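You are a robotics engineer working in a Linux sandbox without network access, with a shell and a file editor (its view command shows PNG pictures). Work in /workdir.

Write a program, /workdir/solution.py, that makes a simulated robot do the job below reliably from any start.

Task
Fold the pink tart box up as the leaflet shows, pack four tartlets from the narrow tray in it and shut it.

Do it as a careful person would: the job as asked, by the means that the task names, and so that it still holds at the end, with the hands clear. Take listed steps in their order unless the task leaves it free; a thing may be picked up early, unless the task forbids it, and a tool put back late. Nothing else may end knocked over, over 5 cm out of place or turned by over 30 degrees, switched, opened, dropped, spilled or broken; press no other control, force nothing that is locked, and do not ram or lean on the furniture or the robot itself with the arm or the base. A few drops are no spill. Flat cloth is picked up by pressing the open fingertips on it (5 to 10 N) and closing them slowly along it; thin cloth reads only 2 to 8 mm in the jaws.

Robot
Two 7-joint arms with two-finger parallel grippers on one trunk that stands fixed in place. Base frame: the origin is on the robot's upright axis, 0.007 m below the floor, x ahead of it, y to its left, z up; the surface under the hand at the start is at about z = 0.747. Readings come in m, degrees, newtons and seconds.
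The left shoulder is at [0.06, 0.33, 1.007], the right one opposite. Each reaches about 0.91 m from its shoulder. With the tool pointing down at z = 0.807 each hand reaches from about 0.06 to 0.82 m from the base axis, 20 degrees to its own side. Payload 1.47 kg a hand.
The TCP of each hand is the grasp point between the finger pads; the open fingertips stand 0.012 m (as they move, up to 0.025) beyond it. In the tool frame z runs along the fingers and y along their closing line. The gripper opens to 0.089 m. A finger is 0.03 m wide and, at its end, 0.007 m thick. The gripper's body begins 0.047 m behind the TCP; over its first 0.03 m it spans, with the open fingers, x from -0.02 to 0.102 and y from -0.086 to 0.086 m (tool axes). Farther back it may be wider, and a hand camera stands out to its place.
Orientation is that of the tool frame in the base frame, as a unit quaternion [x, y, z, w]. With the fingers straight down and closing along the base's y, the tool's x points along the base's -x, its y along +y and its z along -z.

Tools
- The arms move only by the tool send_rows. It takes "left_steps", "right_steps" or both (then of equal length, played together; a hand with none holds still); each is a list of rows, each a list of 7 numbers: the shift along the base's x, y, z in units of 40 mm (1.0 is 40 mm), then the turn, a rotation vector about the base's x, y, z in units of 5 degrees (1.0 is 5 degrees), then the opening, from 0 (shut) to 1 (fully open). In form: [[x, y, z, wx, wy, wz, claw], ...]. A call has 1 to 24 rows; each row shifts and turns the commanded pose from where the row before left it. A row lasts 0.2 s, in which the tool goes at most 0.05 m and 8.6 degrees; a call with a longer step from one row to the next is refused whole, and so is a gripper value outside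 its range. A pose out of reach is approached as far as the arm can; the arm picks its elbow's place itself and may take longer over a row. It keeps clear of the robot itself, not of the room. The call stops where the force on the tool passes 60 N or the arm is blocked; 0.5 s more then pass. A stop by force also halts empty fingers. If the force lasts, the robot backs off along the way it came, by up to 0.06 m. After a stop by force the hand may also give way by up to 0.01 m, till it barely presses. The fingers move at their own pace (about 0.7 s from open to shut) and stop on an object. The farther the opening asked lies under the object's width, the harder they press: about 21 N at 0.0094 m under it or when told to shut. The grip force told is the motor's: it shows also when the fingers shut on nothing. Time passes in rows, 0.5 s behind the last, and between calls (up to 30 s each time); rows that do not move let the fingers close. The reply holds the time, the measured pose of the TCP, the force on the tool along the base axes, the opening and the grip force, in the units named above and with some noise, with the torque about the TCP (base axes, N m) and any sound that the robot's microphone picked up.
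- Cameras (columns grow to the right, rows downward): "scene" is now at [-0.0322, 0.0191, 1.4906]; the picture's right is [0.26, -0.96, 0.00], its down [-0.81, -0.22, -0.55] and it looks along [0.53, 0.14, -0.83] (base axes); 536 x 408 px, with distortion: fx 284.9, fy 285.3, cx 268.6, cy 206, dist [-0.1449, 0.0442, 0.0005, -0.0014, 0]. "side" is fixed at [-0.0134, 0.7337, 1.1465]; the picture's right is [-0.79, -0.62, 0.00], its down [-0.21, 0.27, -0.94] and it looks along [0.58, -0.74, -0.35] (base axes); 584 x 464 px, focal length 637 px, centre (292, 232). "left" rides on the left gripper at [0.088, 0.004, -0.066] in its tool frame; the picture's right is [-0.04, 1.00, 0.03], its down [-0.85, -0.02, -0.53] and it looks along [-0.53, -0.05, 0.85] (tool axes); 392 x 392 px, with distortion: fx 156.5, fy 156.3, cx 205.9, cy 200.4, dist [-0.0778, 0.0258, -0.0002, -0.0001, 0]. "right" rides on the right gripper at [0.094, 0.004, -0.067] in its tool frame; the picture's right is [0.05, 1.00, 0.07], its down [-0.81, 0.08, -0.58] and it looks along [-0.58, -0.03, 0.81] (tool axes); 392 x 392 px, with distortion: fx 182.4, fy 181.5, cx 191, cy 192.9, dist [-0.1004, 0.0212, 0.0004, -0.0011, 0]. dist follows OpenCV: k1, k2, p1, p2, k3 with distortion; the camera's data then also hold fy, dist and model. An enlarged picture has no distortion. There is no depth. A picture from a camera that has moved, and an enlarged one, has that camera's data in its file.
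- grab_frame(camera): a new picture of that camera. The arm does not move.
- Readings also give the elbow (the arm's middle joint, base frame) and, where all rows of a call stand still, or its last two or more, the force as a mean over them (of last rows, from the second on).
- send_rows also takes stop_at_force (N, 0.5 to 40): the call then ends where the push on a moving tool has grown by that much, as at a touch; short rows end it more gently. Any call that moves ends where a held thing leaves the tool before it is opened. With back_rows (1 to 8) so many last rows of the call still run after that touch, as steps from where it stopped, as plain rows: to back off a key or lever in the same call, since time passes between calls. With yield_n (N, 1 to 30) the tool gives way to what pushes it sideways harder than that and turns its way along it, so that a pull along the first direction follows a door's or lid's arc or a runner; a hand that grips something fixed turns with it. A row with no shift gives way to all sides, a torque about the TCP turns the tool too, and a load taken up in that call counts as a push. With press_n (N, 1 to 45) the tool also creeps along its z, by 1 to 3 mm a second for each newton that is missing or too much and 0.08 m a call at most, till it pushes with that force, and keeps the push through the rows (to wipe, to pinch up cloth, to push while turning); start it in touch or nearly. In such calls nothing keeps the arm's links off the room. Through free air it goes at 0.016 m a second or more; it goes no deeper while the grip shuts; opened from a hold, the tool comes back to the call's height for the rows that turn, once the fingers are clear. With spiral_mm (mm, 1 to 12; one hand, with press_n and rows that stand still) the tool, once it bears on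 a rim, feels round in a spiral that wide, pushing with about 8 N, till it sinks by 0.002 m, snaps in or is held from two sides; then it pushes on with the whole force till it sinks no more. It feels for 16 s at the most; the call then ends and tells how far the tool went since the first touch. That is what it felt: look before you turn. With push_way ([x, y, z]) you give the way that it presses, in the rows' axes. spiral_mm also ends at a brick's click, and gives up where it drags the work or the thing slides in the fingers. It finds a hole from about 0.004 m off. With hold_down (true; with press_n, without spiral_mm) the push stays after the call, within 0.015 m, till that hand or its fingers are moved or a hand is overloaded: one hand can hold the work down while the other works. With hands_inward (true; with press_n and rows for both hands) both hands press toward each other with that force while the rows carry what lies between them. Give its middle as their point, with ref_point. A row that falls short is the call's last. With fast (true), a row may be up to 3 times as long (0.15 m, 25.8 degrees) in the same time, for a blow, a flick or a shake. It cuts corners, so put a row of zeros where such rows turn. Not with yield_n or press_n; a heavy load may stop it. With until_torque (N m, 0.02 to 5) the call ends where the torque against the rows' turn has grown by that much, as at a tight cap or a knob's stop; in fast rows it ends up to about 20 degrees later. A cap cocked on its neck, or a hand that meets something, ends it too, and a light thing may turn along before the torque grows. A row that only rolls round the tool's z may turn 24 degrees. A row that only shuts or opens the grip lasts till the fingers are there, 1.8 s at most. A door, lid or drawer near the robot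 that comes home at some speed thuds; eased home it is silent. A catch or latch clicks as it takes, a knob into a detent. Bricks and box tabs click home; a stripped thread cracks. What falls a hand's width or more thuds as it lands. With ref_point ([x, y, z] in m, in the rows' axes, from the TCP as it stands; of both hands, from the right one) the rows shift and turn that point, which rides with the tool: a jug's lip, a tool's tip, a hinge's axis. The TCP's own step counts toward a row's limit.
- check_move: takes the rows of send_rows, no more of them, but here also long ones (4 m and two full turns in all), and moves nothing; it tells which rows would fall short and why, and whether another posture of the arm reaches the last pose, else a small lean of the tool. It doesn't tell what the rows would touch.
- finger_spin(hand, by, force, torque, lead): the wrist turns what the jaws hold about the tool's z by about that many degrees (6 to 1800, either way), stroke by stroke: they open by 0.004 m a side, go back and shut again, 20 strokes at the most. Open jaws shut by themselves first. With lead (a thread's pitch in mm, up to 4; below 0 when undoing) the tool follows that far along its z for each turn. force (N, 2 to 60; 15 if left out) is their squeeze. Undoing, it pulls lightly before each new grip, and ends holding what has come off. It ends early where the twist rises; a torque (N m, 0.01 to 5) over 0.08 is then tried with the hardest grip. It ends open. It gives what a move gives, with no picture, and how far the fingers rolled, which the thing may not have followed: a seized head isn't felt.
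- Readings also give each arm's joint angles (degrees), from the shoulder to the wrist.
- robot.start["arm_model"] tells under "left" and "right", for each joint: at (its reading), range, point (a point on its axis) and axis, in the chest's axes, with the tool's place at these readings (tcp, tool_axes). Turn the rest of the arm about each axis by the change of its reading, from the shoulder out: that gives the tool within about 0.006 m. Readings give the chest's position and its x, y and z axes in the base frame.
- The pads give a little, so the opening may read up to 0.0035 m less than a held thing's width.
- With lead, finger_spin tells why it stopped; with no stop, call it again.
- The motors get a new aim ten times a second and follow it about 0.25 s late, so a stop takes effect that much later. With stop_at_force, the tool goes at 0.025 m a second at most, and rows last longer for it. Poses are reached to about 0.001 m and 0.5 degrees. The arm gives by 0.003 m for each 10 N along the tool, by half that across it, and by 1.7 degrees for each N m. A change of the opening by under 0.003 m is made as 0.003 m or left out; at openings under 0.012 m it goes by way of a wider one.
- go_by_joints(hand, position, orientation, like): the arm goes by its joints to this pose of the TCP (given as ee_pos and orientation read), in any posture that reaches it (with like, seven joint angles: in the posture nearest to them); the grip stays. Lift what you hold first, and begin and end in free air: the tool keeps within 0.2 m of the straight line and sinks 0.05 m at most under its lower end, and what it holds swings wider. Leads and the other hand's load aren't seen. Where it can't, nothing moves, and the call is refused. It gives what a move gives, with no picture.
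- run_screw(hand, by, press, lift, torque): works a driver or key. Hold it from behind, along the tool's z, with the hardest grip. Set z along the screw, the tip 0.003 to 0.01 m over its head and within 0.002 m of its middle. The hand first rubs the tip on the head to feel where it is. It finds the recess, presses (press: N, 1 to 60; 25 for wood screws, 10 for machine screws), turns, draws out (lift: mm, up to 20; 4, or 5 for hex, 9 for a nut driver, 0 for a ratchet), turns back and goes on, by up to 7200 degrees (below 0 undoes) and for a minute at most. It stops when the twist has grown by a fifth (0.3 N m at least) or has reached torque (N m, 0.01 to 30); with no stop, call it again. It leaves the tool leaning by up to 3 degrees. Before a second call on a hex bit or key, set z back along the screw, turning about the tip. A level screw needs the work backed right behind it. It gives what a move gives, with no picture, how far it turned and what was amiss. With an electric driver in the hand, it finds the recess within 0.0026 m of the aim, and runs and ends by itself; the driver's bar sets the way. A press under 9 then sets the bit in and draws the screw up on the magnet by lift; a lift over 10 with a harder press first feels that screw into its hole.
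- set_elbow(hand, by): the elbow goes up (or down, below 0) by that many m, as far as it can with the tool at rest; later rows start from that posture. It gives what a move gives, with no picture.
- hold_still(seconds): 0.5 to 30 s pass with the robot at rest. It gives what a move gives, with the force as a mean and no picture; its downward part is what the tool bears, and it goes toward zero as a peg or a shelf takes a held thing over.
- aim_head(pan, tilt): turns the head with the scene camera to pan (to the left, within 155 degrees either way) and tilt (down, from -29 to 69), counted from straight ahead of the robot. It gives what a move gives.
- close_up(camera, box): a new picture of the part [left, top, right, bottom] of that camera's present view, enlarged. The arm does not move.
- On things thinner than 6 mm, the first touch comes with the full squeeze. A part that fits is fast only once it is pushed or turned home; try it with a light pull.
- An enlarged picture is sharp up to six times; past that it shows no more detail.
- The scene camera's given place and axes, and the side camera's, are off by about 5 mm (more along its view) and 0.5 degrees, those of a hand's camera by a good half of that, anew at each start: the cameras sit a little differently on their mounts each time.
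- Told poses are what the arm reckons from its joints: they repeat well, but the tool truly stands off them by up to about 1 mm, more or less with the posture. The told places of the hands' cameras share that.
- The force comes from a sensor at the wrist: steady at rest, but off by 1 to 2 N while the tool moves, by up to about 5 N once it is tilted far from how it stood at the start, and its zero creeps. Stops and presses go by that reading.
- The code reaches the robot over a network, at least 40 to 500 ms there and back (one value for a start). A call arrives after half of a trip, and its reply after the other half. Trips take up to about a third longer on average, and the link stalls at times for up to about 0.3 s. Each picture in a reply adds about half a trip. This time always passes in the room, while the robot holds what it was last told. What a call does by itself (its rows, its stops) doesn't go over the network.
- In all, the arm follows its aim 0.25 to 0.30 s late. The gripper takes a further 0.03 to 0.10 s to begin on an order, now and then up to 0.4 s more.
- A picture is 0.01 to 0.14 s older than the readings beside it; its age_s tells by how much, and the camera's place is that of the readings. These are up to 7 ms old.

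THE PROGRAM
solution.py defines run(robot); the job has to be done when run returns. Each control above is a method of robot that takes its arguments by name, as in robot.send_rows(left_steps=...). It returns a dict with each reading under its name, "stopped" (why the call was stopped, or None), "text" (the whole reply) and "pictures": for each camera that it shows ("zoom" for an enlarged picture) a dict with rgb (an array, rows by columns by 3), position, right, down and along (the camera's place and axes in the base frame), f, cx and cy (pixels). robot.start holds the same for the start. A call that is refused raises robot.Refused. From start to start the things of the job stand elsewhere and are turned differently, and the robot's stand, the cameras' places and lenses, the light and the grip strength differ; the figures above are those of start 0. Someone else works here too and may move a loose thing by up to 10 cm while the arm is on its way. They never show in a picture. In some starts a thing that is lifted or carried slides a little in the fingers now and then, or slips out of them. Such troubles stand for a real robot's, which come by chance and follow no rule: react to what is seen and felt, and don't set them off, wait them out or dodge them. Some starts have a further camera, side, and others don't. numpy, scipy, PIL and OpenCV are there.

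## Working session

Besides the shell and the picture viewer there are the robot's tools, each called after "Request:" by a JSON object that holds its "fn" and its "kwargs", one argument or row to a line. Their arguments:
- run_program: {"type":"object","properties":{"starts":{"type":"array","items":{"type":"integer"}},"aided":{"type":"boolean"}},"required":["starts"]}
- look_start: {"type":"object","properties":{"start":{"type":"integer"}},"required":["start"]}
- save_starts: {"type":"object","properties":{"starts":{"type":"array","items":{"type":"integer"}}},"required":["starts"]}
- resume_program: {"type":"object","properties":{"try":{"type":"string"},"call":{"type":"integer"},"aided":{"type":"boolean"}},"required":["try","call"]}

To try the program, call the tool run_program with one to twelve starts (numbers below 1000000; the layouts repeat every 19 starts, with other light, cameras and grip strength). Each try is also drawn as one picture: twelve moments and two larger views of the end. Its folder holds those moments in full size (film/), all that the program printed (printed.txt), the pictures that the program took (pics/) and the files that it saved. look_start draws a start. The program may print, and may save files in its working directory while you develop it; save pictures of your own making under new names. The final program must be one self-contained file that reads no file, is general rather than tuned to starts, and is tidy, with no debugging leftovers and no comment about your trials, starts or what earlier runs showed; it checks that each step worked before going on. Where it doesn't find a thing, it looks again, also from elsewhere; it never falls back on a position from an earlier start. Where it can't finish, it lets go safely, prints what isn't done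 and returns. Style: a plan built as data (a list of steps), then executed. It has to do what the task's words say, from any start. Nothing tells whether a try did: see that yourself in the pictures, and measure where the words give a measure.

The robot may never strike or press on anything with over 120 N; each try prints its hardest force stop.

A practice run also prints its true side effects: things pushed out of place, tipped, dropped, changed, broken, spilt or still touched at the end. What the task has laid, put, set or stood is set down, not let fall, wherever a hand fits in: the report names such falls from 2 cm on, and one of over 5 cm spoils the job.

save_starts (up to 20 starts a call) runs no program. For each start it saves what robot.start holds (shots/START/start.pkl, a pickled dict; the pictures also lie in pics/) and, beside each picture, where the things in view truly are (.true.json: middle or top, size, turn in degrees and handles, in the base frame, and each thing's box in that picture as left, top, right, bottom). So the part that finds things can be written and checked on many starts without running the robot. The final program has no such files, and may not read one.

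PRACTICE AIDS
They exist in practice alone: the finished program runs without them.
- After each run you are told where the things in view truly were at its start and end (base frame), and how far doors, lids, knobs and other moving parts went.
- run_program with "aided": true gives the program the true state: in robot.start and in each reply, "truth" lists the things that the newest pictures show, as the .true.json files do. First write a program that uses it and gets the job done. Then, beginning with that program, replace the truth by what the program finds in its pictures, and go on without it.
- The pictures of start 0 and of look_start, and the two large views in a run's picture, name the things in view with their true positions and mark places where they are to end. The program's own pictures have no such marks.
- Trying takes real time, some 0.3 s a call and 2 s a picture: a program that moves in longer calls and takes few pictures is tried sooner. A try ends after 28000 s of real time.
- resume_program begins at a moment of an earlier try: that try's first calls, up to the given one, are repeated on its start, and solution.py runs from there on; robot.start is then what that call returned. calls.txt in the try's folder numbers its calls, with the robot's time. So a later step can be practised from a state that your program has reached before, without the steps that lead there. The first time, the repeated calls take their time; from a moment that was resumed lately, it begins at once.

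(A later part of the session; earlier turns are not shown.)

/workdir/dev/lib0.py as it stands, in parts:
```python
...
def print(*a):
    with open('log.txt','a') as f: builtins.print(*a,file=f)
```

```bash
cd /workdir && cat dev/e2.py; echo ------; cat dev/e3.py; echo -----; cat tr.py; cat mont.py
```

```text
def run(robot):
    b=Bot(robot); t0=time.time()
    O,B=A(0.438,-0.048,0.747),rot(UP,-160.8); X,Y,Z=B.T
    W=lambda x,y,z:O+B@A(x,y,z)
    RR=rot(Y,4)@frame(-UP,Y)
    sg=np.sign(RR[:,1]@X)
    tip=A(-0.013,sg*0.0443,0.012)
    def rep(tag):
        b.take(robot.hold_still(seconds=0.5))
        p,R=b.pose('right'); q,Q=b.cmd['right']; F=B.T@np.array(b.last['right_mean force']); a=angles(b.last)[0].get('right side'); t=B.T@(p+R@tip-O)
        print(tag,'cmd',(B.T@(q+Q@tip-O)*1000).round(1),'tip',(t*1000).round(1),'F',F.round(2),b.last['t'],a,'T',round(F[0]*np.sin(np.radians(a))-F[2]*np.cos(np.radians(a)),2),angles(b.last)[1])
    b.take(robot.send_rows(left_steps=[[0]*7]*3,press_n=25,hold_down=True,push_way=[0,0,-1]))
    R0=rot(Z,-2)@RR
    P=lambda x,z,R:(W(x,0.0,z)-R@tip,R)
    b.path('right',[P(0.142,0.003,R0),P(0.142,-0.0003,R0)])
    b.path('right',[P(0.134,-0.0003,R0)],v=0.003); rep('in')
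    L=0.053; x=0.134
    path=[]
    for a in (3,6,10,15,22,30,38):
        ar=np.radians(a); h=L*np.sin(ar)
        path.append(P(0.086+(L-0.005)*np.cos(ar),(L-0.005)*np.sin(ar),rot(X,-min(20,np.degrees(np.arcsin(min(1,h/0.035)))))@R0))
    b.path('right',path); rep('lift')
    show(b,'a0',W(0.12,0.0,0.02),0.08)
    if angles(b.last)[0].get('right side')<8: return
    R1=path[-1][1]
    for x in (0.118,0.112,0.106):
        b.path('right',[P(x,0.030,R1)],v=0.004); rep('push')
    for x in (0.10,0.094,0.086):
        b.path('right',[P(x,0.034,RR)],v=0.004); rep('push')
    show(b,'a1',W(0.12,0.0,0.02),0.08)
    for x in (0.09,0.094,0.098,0.104,0.11,0.116,0.122,0.13):
        b.path('right',[P(x,0.034,RR)],v=0.004); rep('back')
    b.take(robot.hold_still(seconds=5)); rep('wait')
    for x in (0.11,0.10,0.09,0.08,0.07,0.065):
        b.path('right',[P(x,0.034,RR)],v=0.004); rep('push')
    show(b,'a2',W(0.12,0.0,0.02),0.08)
    b.take(robot.hold_still(seconds=5)); rep('wait')
    for x in (0.07,0.08,0.09,0.10,0.12):
        b.path('right',[P(x,0.034,RR)],v=0.004); rep('back')
    for i in range(2):
        b.take(robot.hold_still(seconds=10)); rep('wait')
    show(b,'a3',W(0.12,0.0,0.02),0.08)
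------
def run(robot):
    b=Bot(robot); t0=time.time()
    O,B=A(0.454,-0.044,0.747),rot(UP,-158); X,Y,Z=B.T
    W=lambda x,y,z:O+B@A(x,y,z)
    RR=frame(-UP,Y)
    sg=np.sign(RR[:,1]@X)
    tip=A(0,sg*0.0443,0.012)
    def rep(tag,w=0):
        if w: b.take(robot.hold_still(seconds=w))
        p,R=b.pose('right'); q,Q=b.cmd['right']; F=B.T@b.f('right'); an=angles(b.last)[0]; a=an.get('right side'); t=B.T@(p+R@tip-O)
        print(tag,'F',F.round(1),b.last['t'],round(time.time()-t0),a,'T',round(F[0]*np.sin(np.radians(a))-F[2]*np.cos(np.radians(a)),1),an.get('right front ear'),an.get('front wall'))
    P=lambda x,z,R=RR:(W(x,0.05,z)-R@tip,R)
    def arc(a,r=0.045):
        a=np.radians(a); return P(0.086+r*np.cos(a)+0.001*np.sin(a),0.001+r*np.sin(a)-0.001*np.cos(a))
    b.path('right',[P(0.14,0.034),P(0.14,0.024)]+[(arc(a,0.053)[0]-UP*0.008,RR) for a in (40,50,60,70,80,90)])
    for m,ws in ((120,(0,1,2,4,8,16,30)),(135,(0,10)),(145,(0,10)),(155,(0,10)),(165,(0,10))):
      for w in ws:
        aa=list(np.linspace(90,m,4))
        b.path('right',[arc(a) for a in aa]); rep(str(m),w)
        b.path('right',[arc(a) for a in aa[::-1]]+[P(0.118,0.038)]); rep('     rest')
    rep('rest',20)
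    show(b,'a3',W(0.08,0.0,0.02),0.14)
-----
import json,glob,sys
def truth(s):
    d={}
    for f in glob.glob(f'shots/{s}/pics/*.true.json'):
        for t in json.load(open(f))['things']:
            k=t['name']+str(t.get('centre',t.get('top')))
            t=dict(t); t.pop('box',None); d[k]=t
    return sorted(d.values(),key=lambda t:t['name'])
if __name__=='__main__':
    for s in sys.argv[1:]:
        print('---',s)
        for t in truth(s): print(t)
import sys
from PIL import Image, ImageDraw
def mont(files,out,cols=3,h=None):
    ims=[Image.open(f).convert('RGB') for f in files]
    if h: ims=[i.resize((int(i.width*h/i.height),h),Image.LANCZOS) for i in ims]
    W=max(i.width for i in ims);H=max(i.height for i in ims)
    im=Image.new('RGB',(W*min(cols,len(ims)),H*((len(ims)+cols-1)//cols)))
    for k,i in enumerate(ims):
        ImageDraw.Draw(i).text((3,3),files[k].split('/')[-1][:-4],fill='yellow')
        im.paste(i,(W*(k%cols),H*(k//cols)))
    im.save(out); print(im.size)
if __name__=='__main__':
    mont(sys.argv[4:],sys.argv[1],int(sys.argv[2]),int(sys.argv[3]))
```

View /workdir/start0/pics/000_scene.png

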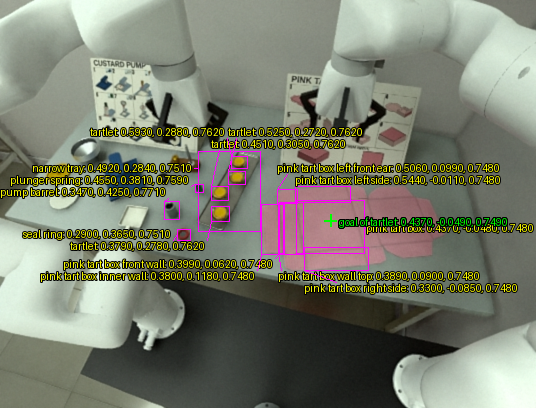

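```bash
cd /workdir && ls -lt v | head -40; python3 tr.py 0 | cut -c1-260
```

```text
total 8404
-rw-r--r-- 1 agent agent 2647464 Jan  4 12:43 a.png
-rw-r--r-- 1 agent agent  811483 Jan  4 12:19 c.png
-rw-r--r-- 1 agent agent  862173 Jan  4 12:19 b.png
-rw-r--r-- 1 agent agent 2212175 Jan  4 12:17 all1.png
-rw-r--r-- 1 agent agent 2057018 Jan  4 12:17 all0.png
--- 0
{'name': 'narrow tray', 'centre': [0.492, 0.284, 0.751], 'size': [0.089, 0.319, 0.008], 'yaw': -95.0, 'tilt': 0, 'foot_top_z': [0.747, 0.754]}
{'name': 'pink tart box', 'centre': [0.437, -0.048, 0.748], 'size': [0.172, 0.179, 0.002], 'yaw': -161.0, 'tilt': 0, 'foot_top_z': [0.747, 0.749]}
{'name': 'pink tart box front wall', 'centre': [0.399, 0.062, 0.748], 'moves': 'turns', 'axis': [0.95, 0.33, 0.0], 'pivot': [0.408, 0.037, 0.748], 'now': -0.0, 'shut_open': [90.0, 0.0]}
{'name': 'pink tart box inner wall', 'centre': [0.38, 0.118, 0.748], 'handles': [[0.374, 0.135, 0.748]], 'moves': 'turns', 'axis': [0.95, 0.33, 0.0], 'pivot': [0.389, 0.092, 0.748], 'now': -0.0, 'shut_open': [90.0, 0.0]}
{'name': 'pink tart box inside', 'top': [0.437, -0.049, 0.749], 'size': [0.146, 0.146], 'yaw': -161.0}
{'name': 'pink tart box left front ear', 'centre': [0.506, 0.099, 0.748], 'handles': [[0.488, 0.117, 0.748]], 'moves': 'turns', 'axis': [0.95, 0.33, 0.0], 'pivot': [0.516, 0.072, 0.748], 'now': -0.0, 'shut_open': [90.0, 0.0]}
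{'name': 'pink tart box left side', 'centre': [0.544, -0.011, 0.748], 'moves': 'turns', 'axis': [0.33, -0.95, 0.0], 'pivot': [0.518, -0.02, 0.748], 'now': -0.0, 'shut_open': [90.0, 0.0]}
{'name': 'pink tart box right side', 'centre': [0.33, -0.085, 0.748], 'moves': 'turns', 'axis': [-0.33, 0.95, 0.0], 'pivot': [0.356, -0.076, 0.748], 'now': -0.0, 'shut_open': [90.0, 0.0]}
{'name': 'pink tart box wall top', 'centre': [0.389, 0.09, 0.748], 'moves': 'turns', 'axis': [0.95, 0.33, 0.0], 'pivot': [0.39, 0.088, 0.748], 'now': -0.0, 'shut_open': [90.0, 0.0]}
{'name': 'plunger spring', 'centre': [0.455, 0.381, 0.759], 'size': [0.022, 0.021, 0.024], 'yaw': -77.0, 'tilt': 0, 'foot_top_z': [0.747, 0.771]}
{'name': 'pump barrel', 'centre': [0.347, 0.425, 0.771], 'size': [0.032, 0.032, 0.049], 'yaw': -139.0, 'tilt': 0, 'foot_top_z': [0.747, 0.796]}
{'name': 'seal ring', 'centre': [0.29, 0.365, 0.751], 'size': [0.036, 0.036, 0.008], 'yaw': -45.0, 'tilt': 0, 'foot_top_z': [0.747, 0.754]}
{'name': 'tartlet', 'centre': [0.451, 0.305, 0.762], 'size': [0.049, 0.05, 0.022], 'yaw': 161.0, 'tilt': 0, 'foot_top_z': [0.751, 0.773]}
{'name': 'tartlet', 'centre': [0.525, 0.272, 0.762], 'size': [0.049, 0.05, 0.022], 'yaw': -20.0, 'tilt': 0, 'foot_top_z': [0.751, 0.773]}
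{'name': 'tartlet', 'centre': [0.379, 0.278, 0.762], 'size': [0.049, 0.05, 0.022], 'yaw': 145.0, 'tilt': 0, 'foot_top_z': [0.751, 0.773]}
{'name': 'tartlet', 'centre': [0.593, 0.288, 0.762], 'size': [0.049, 0.05, 0.022], 'yaw': 19.0, 'tilt': 0, 'foot_top_z': [0.751, 0.773]}
```

View /workdir/v/a.png

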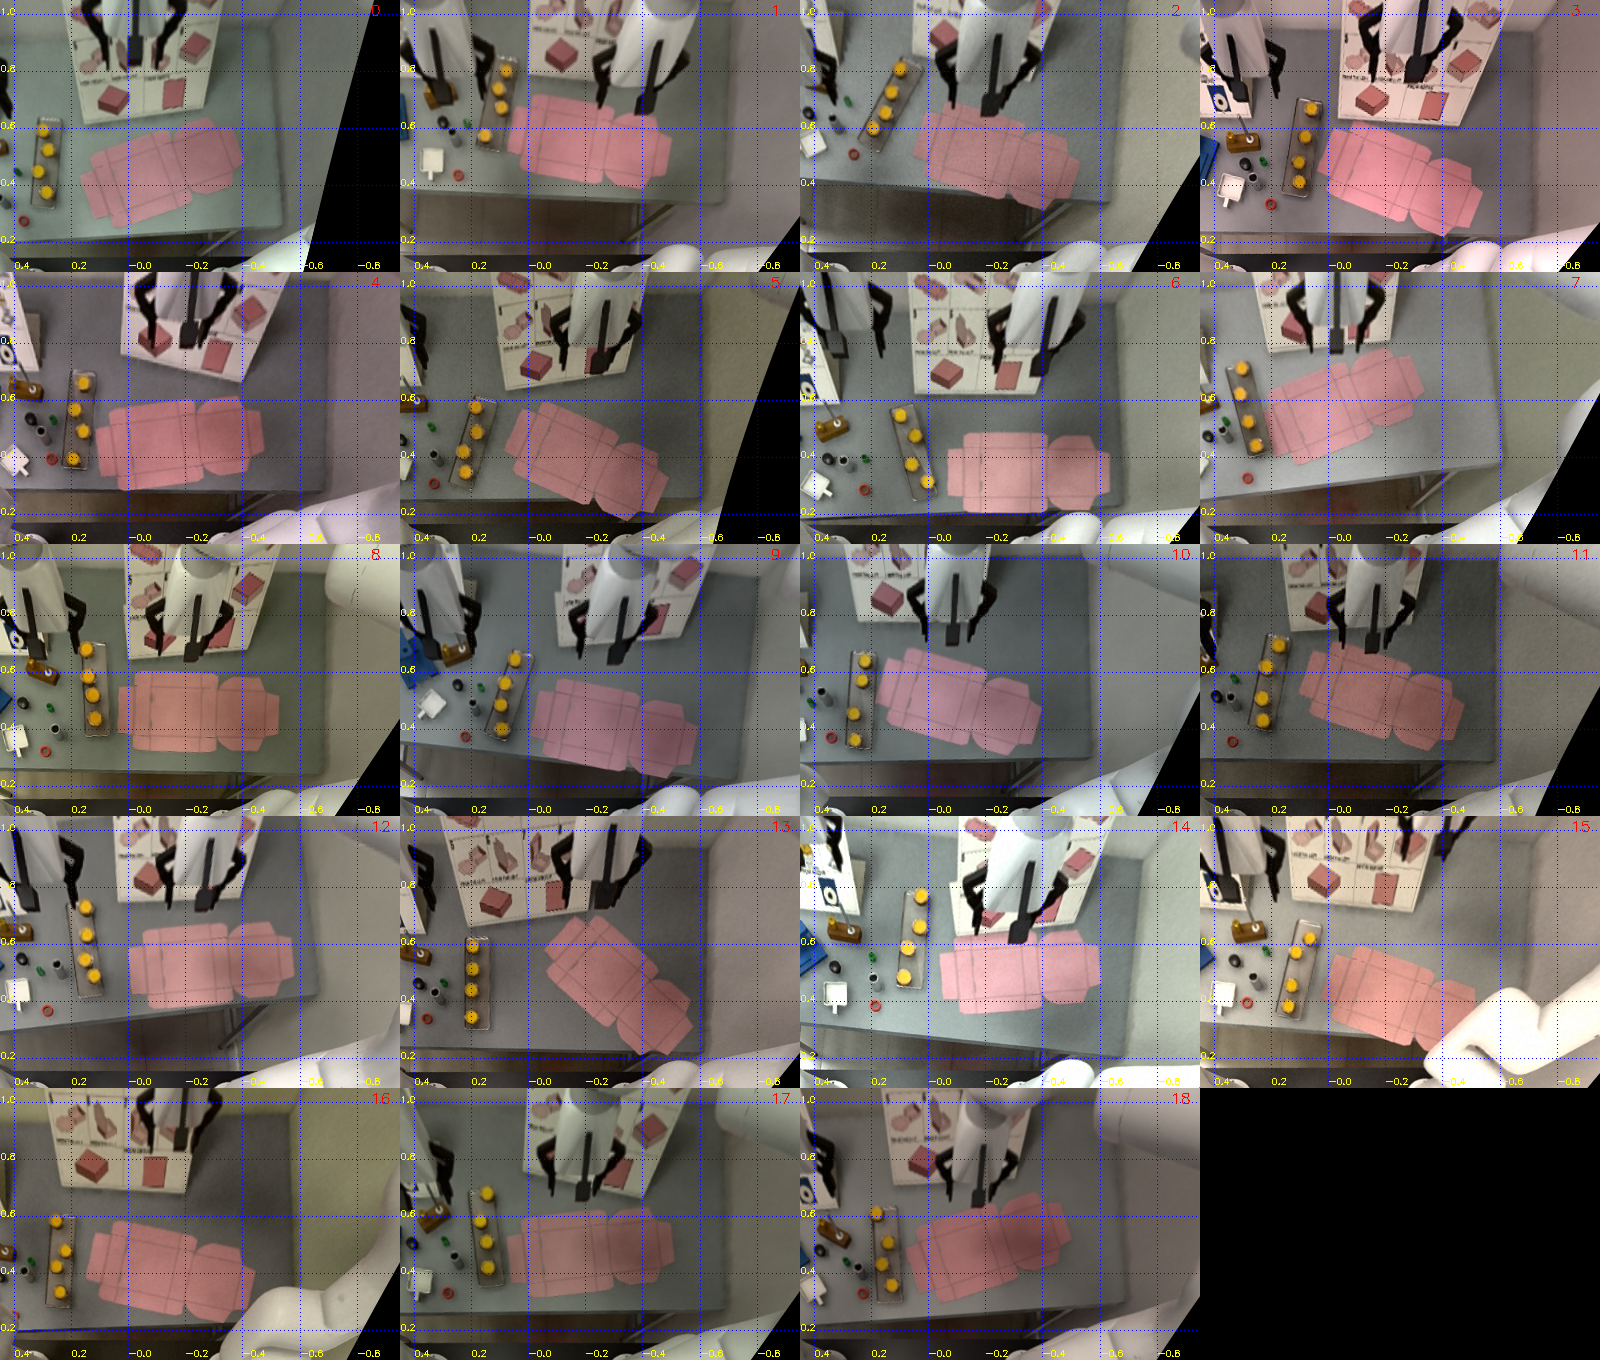

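```bash
cd /workdir && cp v/a.png v/layouts.png; ls runs/002_start0 runs/002_start0/* runs/003_start0 | head -80; cat runs/002_start0/solution.py | tail -30
```

```text
runs/002_start0/calls.txt
runs/002_start0/film.png
runs/002_start0/printed.txt
runs/002_start0/solution.py

runs/002_start0:
calls.txt
film
film.png
pics
printed.txt
solution.py

runs/002_start0/film:
00_0s.png
01_0s.png
02_0s.png
03_4s.png
04_4s.png
05_4s.png
06_4s.png
07_4s.png
08_4s.png
09_5s.png
10_5s.png
11_5s.png

runs/002_start0/pics:
000_left.json
000_left.png
000_right.json
000_right.png
000_scene.json
000_scene.png
000_side.json
000_side.png
003_scene.json
003_scene.png
004_zoom.json
004_zoom.png
005_zoom.json
005_zoom.png
006_zoom.json
006_zoom.png
007_zoom.json
007_zoom.png
008_zoom.json
008_zoom.png
009_zoom.json
009_zoom.png

runs/003_start0:
calls.txt
film
film.png
pics
printed.txt
solution.py
import numpy as np
from PIL import Image
def run(robot):
    r=robot.send_rows(right_steps=[[-0.3,-1,0,0,0,0,1]]*8)
    print(r['text'])
    print({k:v for k,v in r.items() if k not in('pictures','text')})
    print(list(r.get('pictures',{})))
    r=robot.aim_head(pan=0,tilt=45)
    r=robot.grab_frame(camera='scene')
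    for t in r.get('truth',[]): print(t)
    r=robot.close_up(camera='side',box=[90,60,330,280])
    r=robot.close_up(camera='scene',box=[180,90,380,240])
    for b in ([190,100,290,175],[260,100,360,175],[190,150,290,225],[260,150,360,225]):
        r=robot.close_up(camera='scene',box=b)
    print(r['text'])
```

```bash
cd /workdir && python3 mont.py v/b.png 2 400 runs/002_start0/pics/00[6-9]_zoom.png
```

```text
(1050, 800)
```

View /workdir/v/b.png

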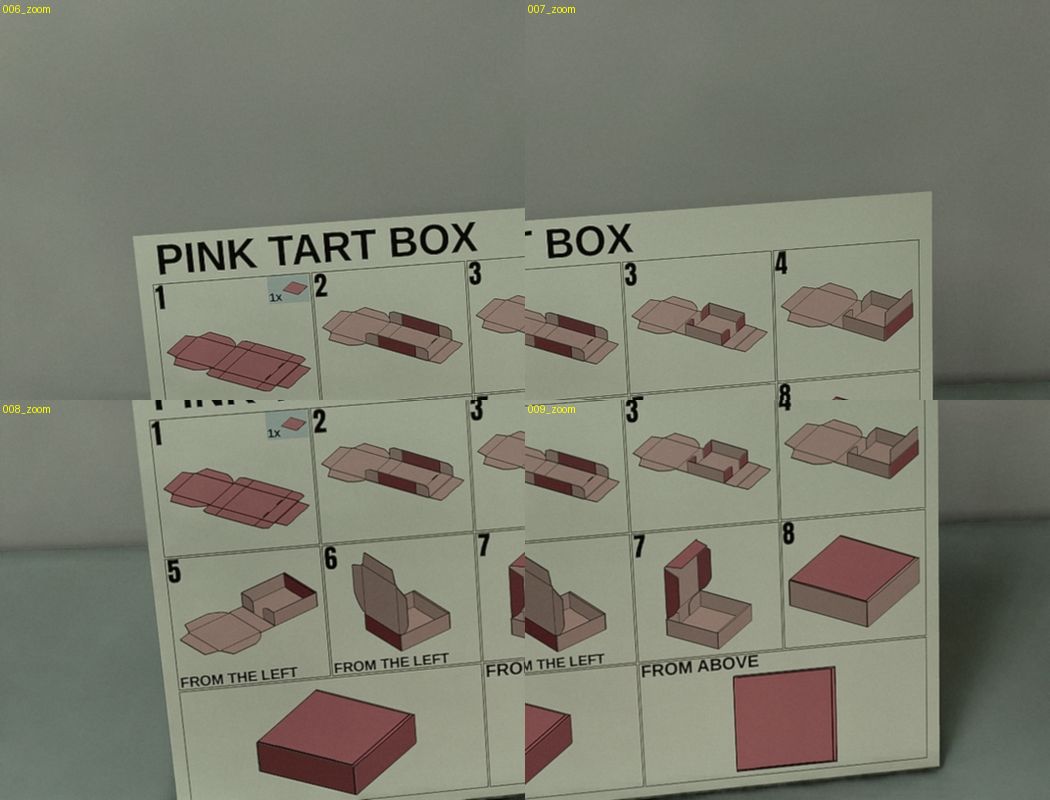

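```bash
cd /workdir && python3 -c "
import pickle,numpy as np
np.set_printoptions(precision=3,suppress=True)
S=pickle.load(open('shots/0/start.pkl','rb'))
for h in ('left','right'):
    m=S['arm_model'][h]; print(h,m['at']); print(np.c_[m['point'],m['axis']]); print(m['tcp'])
print([k for k in S])
print({k:v for k,v in S['pictures']['left'].items() if k!='rgb'})
from PIL import Image
im=Image.open('runs/012_start0/film.png'); print(im.size); w,h=im.size; im.crop((0,int(h*0.58),w,h)).save('v/a.png')
"; head -5 runs/012_start0/calls.txt | cut -c1-200; tail -3 runs/012_start0/calls.txt | cut -c1-200
```

```text
left [77.14, -52.9, -40.35, 124.71, -31.51, 98.99, -135.48]
[[ 0.06   0.33   0.     0.     0.    -1.   ]
 [ 0.06   0.33   0.     0.975  0.223  0.   ]
 [ 0.008  0.558  0.177  0.177 -0.778 -0.603]
 [ 0.046  0.542  0.209  0.656  0.55  -0.516]
 [ 0.309  0.341  0.327 -0.704  0.693 -0.156]
 [ 0.309  0.341  0.327  0.701  0.713 -0.   ]
 [ 0.363  0.287  0.23   0.     0.     1.   ]]
[0.3629, 0.2874, 0.0806]
right [29.4, 8.53, 10.84, 87.52, -1.65, 84.08, -139.64]
[[ 0.06  -0.33   0.     0.     0.     1.   ]
 [ 0.06  -0.33   0.    -0.491  0.871  0.   ]
 [ 0.098 -0.309  0.29   0.129  0.073  0.989]
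 [ 0.137 -0.275  0.282 -0.644  0.764  0.028]
 [ 0.405 -0.051  0.324  0.759  0.643 -0.103]
 [ 0.405 -0.051  0.324 -0.647  0.763 -0.001]
 [ 0.463 -0.002  0.227  0.001 -0.    -1.   ]]
[0.463, -0.0022, 0.0772]
['stopped', 'text', 't', 'left_ee_pos', 'left_orientation', 'left_ft_force', 'left_wrist_torque', 'left_gripper_width', 'left_finger_force', 'left_joint angles', 'left_elbow', 'right_ee_pos', 'right_orientation', 'right_ft_force', 'right_wrist_torque', 'right_gripper_width', 'right_finger_force', 'right_joint angles', 'right_elbow', 'chest position', 'chest axes', 'head pan, tilt', 'pictures', 'arm_model']
{'position': array([0.275, 0.292, 1.153]), 'right': array([ 0.044,  0.999, -0.027]), 'down': array([ 0.847, -0.023,  0.53 ]), 'along': array([ 0.529, -0.047, -0.847]), 'f': 156.5, 'cx': 205.9, 'cy': 200.4, 'fy': 156.3, 'dist': array([-0.078,  0.026, -0.   , -0.   ,  0.   ]), 'model': 'radial', 'age_s': 0.016}
(1280, 1000)
1 1.5 s send_rows
2 3.1 s hold_still
3 3.2 s grab_frame
4 3.5 s close_up
5 3.7 s close_up
10 10.8 s go_by_joints
11 10.9 s check_move
12 11.1 s check_move
```

View /workdir/v/a.png

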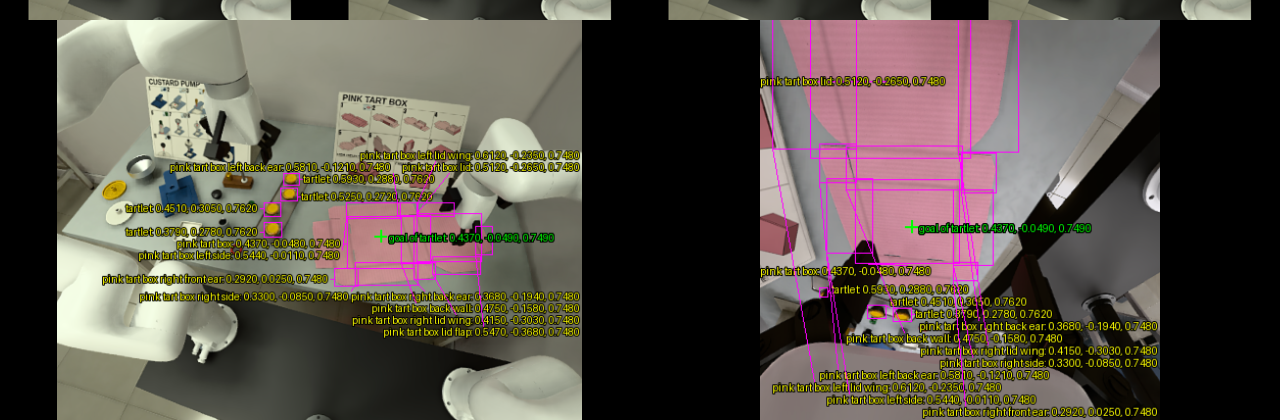

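```bash
mkdir -p /workdir/src && cd /workdir && cat > src/a_head.py <<'EOF'
"""Fold the pink tart box, pack four tartlets in it and shut it.

Lengths are in mm, angles in degrees, forces in N; poses are 4 x 4 matrices.
"""
from collections import namedtuple
from itertools import product

import cv2
import numpy as np
from scipy.spatial.transform import Rotation


class Trouble(Exception):
    """A step did not go as it should."""


# ---------------------------------------------------------------- geometry

def vec(*values):
    return np.array(values, float)


def unit(v):
    return np.asarray(v, float) / np.linalg.norm(v, axis=-1, keepdims=True)


def shift(x=0.0, y=0.0, z=0.0):
    pose = np.eye(4)
    pose[:3, 3] = x, y, z
    return pose


def turn(x=0.0, y=0.0, z=0.0):
    """The pose that turns by this rotation vector."""
    pose = np.eye(4)
    pose[:3, :3] = Rotation.from_rotvec([x, y, z], degrees=True).as_matrix()
    return pose


def place(pose, points):
    return np.asarray(points, float) @ pose[:3, :3].T + pose[:3, 3]


def between(a, b):
    """The shift and the rotation vector that lead from pose a to pose b."""
    turned = Rotation.from_matrix(b[..., :3, :3] @ np.swapaxes(a[..., :3, :3], -1, -2))
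    return b[..., :3, 3] - a[..., :3, 3], turned.as_rotvec(degrees=True)


def sin(angle):
    return np.sin(np.radians(angle))


def cos(angle):
    return np.cos(np.radians(angle))


def heading(v):
    return np.degrees(np.arctan2(v[1], v[0]))


UP = vec(0, 0, 1)


EOF
cat > src/b_box.py <<'EOF'
# ---------------------------------------------------------------- the box

CARD = 1.6
HALF_X, HALF_Y, WALL, LID = 86.0, 89.5, 54.8, 171.2

# A panel's frame lies on its crease: x runs outward over the panel, y along the crease,
# z out of its inner face. The base has x toward the robot and y toward the lid.
Panel = namedtuple("Panel", "parent crease outline")


def _panel(parent, x, y, facing, outline, mirror=1):
    return Panel(parent, shift(x, y) @ turn(z=facing),
                 np.array([(u, mirror * v, 0.0) for u, v in outline[::mirror]]))


def _taper(length, root, end=None):
    end = end or root
    return [(0, -root), (length, -end), (length, end), (0, root)]


_EAR = [(0, 2.3), (59.3, 2.3), (59.3, 42.5), (39.3, 52.8), (0, 52.8)]
_WING = [(0, 4.7), (9.5, 6.7), (19.5, 12.7), (29, 23.2), (38.5, 38.2), (47.5, 56.7),
         (47.5, 149.7), (0, 167.7)]
PANELS = {
    "base": _panel(None, 0, 0, 0, [(-HALF_X, -HALF_Y), (HALF_X, -HALF_Y),
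                                   (HALF_X, HALF_Y), (-HALF_X, HALF_Y)]),
    "near side": _panel("base", HALF_X, 0, 0, _taper(54, 87.7)),
    "far side": _panel("base", -HALF_X, 0, 180, _taper(54, 87.7)),
    "near front ear": _panel("near side", 0, -87.7, -90, _EAR),
    "near back ear": _panel("near side", 0, 87.7, 90, _EAR, -1),
    "far front ear": _panel("far side", 0, 87.7, 90, _EAR, -1),
    "far back ear": _panel("far side", 0, -87.7, -90, _EAR),
    "front wall": _panel("base", 0, -HALF_Y, -90, _taper(WALL, 87)),
    "wall top": _panel("front wall", WALL, 0, 0, _taper(4.5, 84)),
    "inner wall": _panel("wall top", 4.5, 0, 0, _taper(52, 84, 81)),
    "back wall": _panel("base", 0, HALF_Y, 90, _taper(WALL, 86)),
    "lid": _panel("back wall", WALL, 0, 0, _taper(LID, 82.5)),
    "near wing": _panel("lid", 0, -82.5, -90, _WING),
    "far wing": _panel("lid", 0, 82.5, 90, _WING, -1),
    "flap": _panel("lid", LID, 0, 0, _taper(48, 78.5, 66.7)),
}


def length(panel):
    return PANELS[panel].outline[:, 0].max()


class Box:
    """Where the box lies (the middle of the base's card) and how far each crease is folded."""

    def __init__(self, middle, yaw):
        self.middle, self.yaw = np.array(middle, float), yaw
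        self.angle = dict.fromkeys(PANELS, 0.0)

    def crease(self, panel):
        """The frame that the panel would have if it were not folded."""
        parent, crease, _ = PANELS[panel]
        if parent is None:
            return shift(*self.middle) @ turn(z=self.yaw)
        return self.frame(parent) @ crease

    def frame(self, panel="base"):
        return self.crease(panel) @ turn(y=-self.angle[panel])

    def outline(self, panel):
        return place(self.frame(panel), PANELS[panel].outline)

    def raised_points(self):
        """Points all over the card that stands up from the table."""
        points = []
        for panel in PANELS:
            corners = self.outline(panel)
            for a, b in zip(corners, np.roll(corners, 1, axis=0)):
                points.extend(np.linspace(a, b, int(np.linalg.norm(a - b) / 25) + 1, endpoint=False))
        points.extend(place(self.frame("lid"), list(product((30, 70, 110, 145), (-45, 0, 45), [0]))))
        points = np.array(points)
        return points[points[:, 2] > self.middle[2] + 8]


EOF
cat > src/c_arm.py <<'EOF'
# ---------------------------------------------------------------- the arms

OPEN = 88.7
PAD = 15.5      # half the width of a finger
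THICK = 6.0     # a finger's thickness at its end

# A waypoint: the tool's pose and the opening of the jaws.
Way = namedtuple("Way", "pose width")

# Fingers down, closing along x.
DOWN = np.array([[0, 1, 0, 0], [1, 0, 0, 0], [0, 0, -1, 0], [0, 0, 0, 1]], float)


def tip(width):
    """How far the fingertips stand beyond the TCP."""
    return np.interp(width, [0, 20, 49, 70, OPEN], [24.8, 25.2, 23.2, 19.0, 12.0])


def moved(way, by):
    return Way(shift(*by) @ way.pose, way.width)


def hand_balls(width):
    """Balls (x, y, z, radius) that cover the hand; the last four cover the fingers."""
    knuckle, end = np.interp(width, [0, 45, OPEN], [34, 57, 68]), tip(width)
    balls = [(0, 0, z, 47) for z in (-262, -225, -185, -148)]
    balls += [(89, 0, -80, 27), (55, 0, -100, 20), (-38, 0, -99, 26), (0, 0, -68, 24)]
    for y, z, radius in ((20, -105, 37), (30, -68, 24), (knuckle, -42, 20),
                         (width / 2 + 10, end - 42, 16), (width / 2 + 4, end - 14, 14)):
        balls += [(0, y, z, radius), (0, -y, z, radius)]
    return np.array(balls, float)


def gap(balls, others):
    """The least distance between two sets of balls."""
    a, b = balls[..., :3], others[..., :3]
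    square = ((a * a).sum(-1)[..., :, None] + (b * b).sum(-1)[..., None, :]
              - 2 * a @ np.swapaxes(b, -1, -2))
    apart = np.sqrt(np.maximum(square, 0)) - balls[..., :, None, 3] - others[..., None, :, 3]
    return apart.min(axis=(-1, -2), initial=1e3)


class Arm:
    """Kinematics of one arm, for many postures at once."""

    def __init__(self, model, chest):
        self.zero = np.array(model["at"], float)
        self.points = 1000 * (np.array(model["point"]) + chest)
        self.axes = unit(model["axis"])
        self.cross = np.cross(np.eye(3), self.axes[:, None, :])
        self.tool = shift(*1000 * (np.array(model["tcp"]) + chest))
        self.tool[:3, :3] = Rotation.from_matrix(np.array(model["tool_axes"]).T).as_matrix()
        # Elbow and wrist stay short of folding onto the arm itself.
        self.low, self.high = np.array(model["range"], float).T
        self.low[[3, 5]] = 18, -70
        self.high[[3, 5]] = 168, 150

    def forward(self, joints):
        """The tool's pose, and a point on each joint's axis and its direction."""
        link = np.tile(np.eye(4), (len(joints), 1, 1))
        points, axes = [], []
        for point, axis, cross, by in zip(self.points, self.axes, self.cross, (joints - self.zero).T):
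            points.append(link[:, :3, :3] @ point + link[:, :3, 3])
            axes.append(link[:, :3, :3] @ axis)
            step = np.tile(np.eye(4), (len(joints), 1, 1))
            step[:, :3, :3] += sin(by)[:, None, None] * cross + (1 - cos(by))[:, None, None] * (cross @ cross)
            step[:, :3, 3] = point - step[:, :3, :3] @ point
            link = link @ step
        return link @ self.tool, np.stack(points, 1), np.stack(axes, 1)

    def solve(self, joints, goal, rounds):
        """Reach the goal with the least joint motion; gives the joints and how far they miss."""
        for left in range(rounds, -1, -1):
            tool, points, axes = self.forward(joints)
            by, about = between(tool, goal)
            miss = np.hstack([by / 200, np.radians(about)])
            size = np.linalg.norm(miss, axis=1, keepdims=True)
            if not left or size.max() < 1e-3:
                return joints, 200 * size[:, 0]
            rates = np.concatenate([np.cross(axes, tool[:, None, :3, 3] - points) / 200, axes], 2)
            pull = np.linalg.solve(np.swapaxes(rates, 1, 2) @ rates + 1e-3 * np.eye(6),
                                   (miss / np.maximum(1, size / 0.25))[..., None])
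            joints = joints + np.degrees(rates @ pull)[..., 0]

    def slack(self, joints):
        return np.minimum(joints - self.low, self.high - joints).min(axis=-1)

    def balls(self, joints, width):
        """Balls that cover the arm and its hand."""
        tool, points, axes = self.forward(joints)
        shoulder, upper, elbow, wrist = (points[:, i] for i in (1, 2, 3, 5))
        parts = [(shoulder - 160 * UP, 75), (shoulder, 90), ((shoulder + upper) / 2, 70),
                 (upper, 70), (elbow, 90), (wrist, 62)]
        parts += [(wrist + back * axes[:, 4], 68) for back in (60, 130, 200, 265)]
        arm = np.stack([np.column_stack([at, np.full(len(at), radius)]) for at, radius in parts], 1)
        hand = np.tile(hand_balls(width), (len(joints), 1, 1))
        hand[..., :3] = hand[..., :3] @ np.swapaxes(tool[:, :3, :3], 1, 2) + tool[:, None, :3, 3]
        return np.concatenate([arm, hand], 1)


EOF
python3 - <<'EOF'
import pickle,numpy as np,time
exec(open('/workdir/src/a_head.py').read()+open('/workdir/src/b_box.py').read()+open('/workdir/src/c_arm.py').read())
S=pickle.load(open('/workdir/shots/0/start.pkl','rb'))
a=Arm(S['arm_model']['right'],np.array(S['chest position']))
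print(a.forward(np.array([[-1.0, 2.6, 36.1, 155.4, -8.6, 18.7, 113.6]]))[0].round(2), S['arm_model']['right']['range'])
q=np.random.default_rng(0).normal(size=(200,7))*30+a.zero
t=time.time(); q,m=a.solve(q,shift(450,-100,800)@DOWN,30); print(time.time()-t,(m<1).mean())
print(a.balls(q[:1],40).round(0))
for s in range(19):
    S=pickle.load(open(f'/workdir/shots/{s}/start.pkl','rb'));print(S['chest position'],S['chest axes'][0],end=' ')
print(S['pictures']['left']['position'].tolist(),S['pictures']['left']['right'].tolist())
EOF
```

```text
[[[ 3.3000e-01 -9.4000e-01  7.0000e-02  3.5012e+02]
  [-9.4000e-01 -3.3000e-01  2.0000e-02 -1.1977e+02]
  [ 0.0000e+00 -7.0000e-02 -1.0000e+00  7.6997e+02]
  [ 0.0000e+00  0.0000e+00  0.0000e+00  1.0000e+00]]] [[-175.0, 175.0], [-116.0, 118.0], [-175.0, 175.0], [-3.0, 181.0], [-175.0, 175.0], [-95.0, 178.0], [-175.0, 175.0]]
0.022246122360229492 1.0
[[[  60. -330.  847.   75.]
  [  60. -330. 1007.   90.]
  [  91. -320. 1150.   70.]
  [ 123. -311. 1293.   70.]
  [ 167. -284. 1281.   90.]
  [ 387. -143. 1047.   62.]
  [ 416. -123.  998.   68.]
  [ 450. -100.  941.   68.]
  [ 483.  -78.  884.   68.]
  [ 514.  -56.  831.   68.]
  [ 450. -100. 1062.   47.]
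  [ 450. -100. 1025.   47.]
  [ 450. -100.  985.   47.]
  [ 450. -100.  948.   47.]
  [ 450.  -11.  880.   27.]
  [ 450.  -45.  900.   20.]
  [ 450. -138.  899.   26.]
  [ 450. -100.  868.   24.]
  [ 470. -100.  905.   37.]
  [ 430. -100.  905.   37.]
  [ 480. -100.  868.   24.]
  [ 420. -100.  868.   24.]
  [ 504. -100.  842.   20.]
  [ 396. -100.  842.   20.]
  [ 480. -100.  818.   16.]
  [ 420. -100.  818.   16.]
  [ 474. -100.  790.   14.]
  [ 426. -100.  790.   14.]]]
[-0.0001, 0.0001, 1.007] [1.0, -0.0003, 0.0] [-0.0001, -0.0001, 1.007] [1.0, 0.0005, 0.0] [-0.0001, -0.0001, 1.0071] [1.0, -0.0001, 0.0] [-0.0001, 0.0, 1.007] [1.0, -0.0005, 0.0] [0.0001, -0.0001, 1.007] [1.0, 0.0001, 0.0] [0.0, 0.0, 1.007] [1.0, 0.0, 0.0] [0.0, -0.0, 1.007] [1.0, 0.0005, 0.0] [0.0002, 0.0001, 1.0071] [1.0, -0.0001, 0.0] [0.0001, 0.0001, 1.0069] [1.0, 0.0, 0.0] [0.0, 0.0002, 1.007] [1.0, 0.0005, 0.0] [-0.0002, -0.0, 1.0071] [1.0, -0.0001, 0.0] [0.0001, 0.0001, 1.0072] [1.0, 0.0004, 0.0] [0.0002, 0.0001, 1.007] [1.0, 0.0, 0.0] [0.0003, -0.0001, 1.0069] [1.0, 0.0, 0.0] [0.0, 0.0001, 1.0069] [1.0, 0.0, 0.0] [-0.0, 0.0, 1.0071] [1.0, 0.0001, 0.0] [0.0001, 0.0001, 1.007] [1.0, 0.0002, 0.0] [0.0, 0.0, 1.0068] [1.0, 0.0001, 0.0] [-0.0002, 0.0, 1.0068] [1.0, -0.0002, 0.0] [0.3049, 0.2427, 1.1118] [0.0043, 0.9974, -0.0732]
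```

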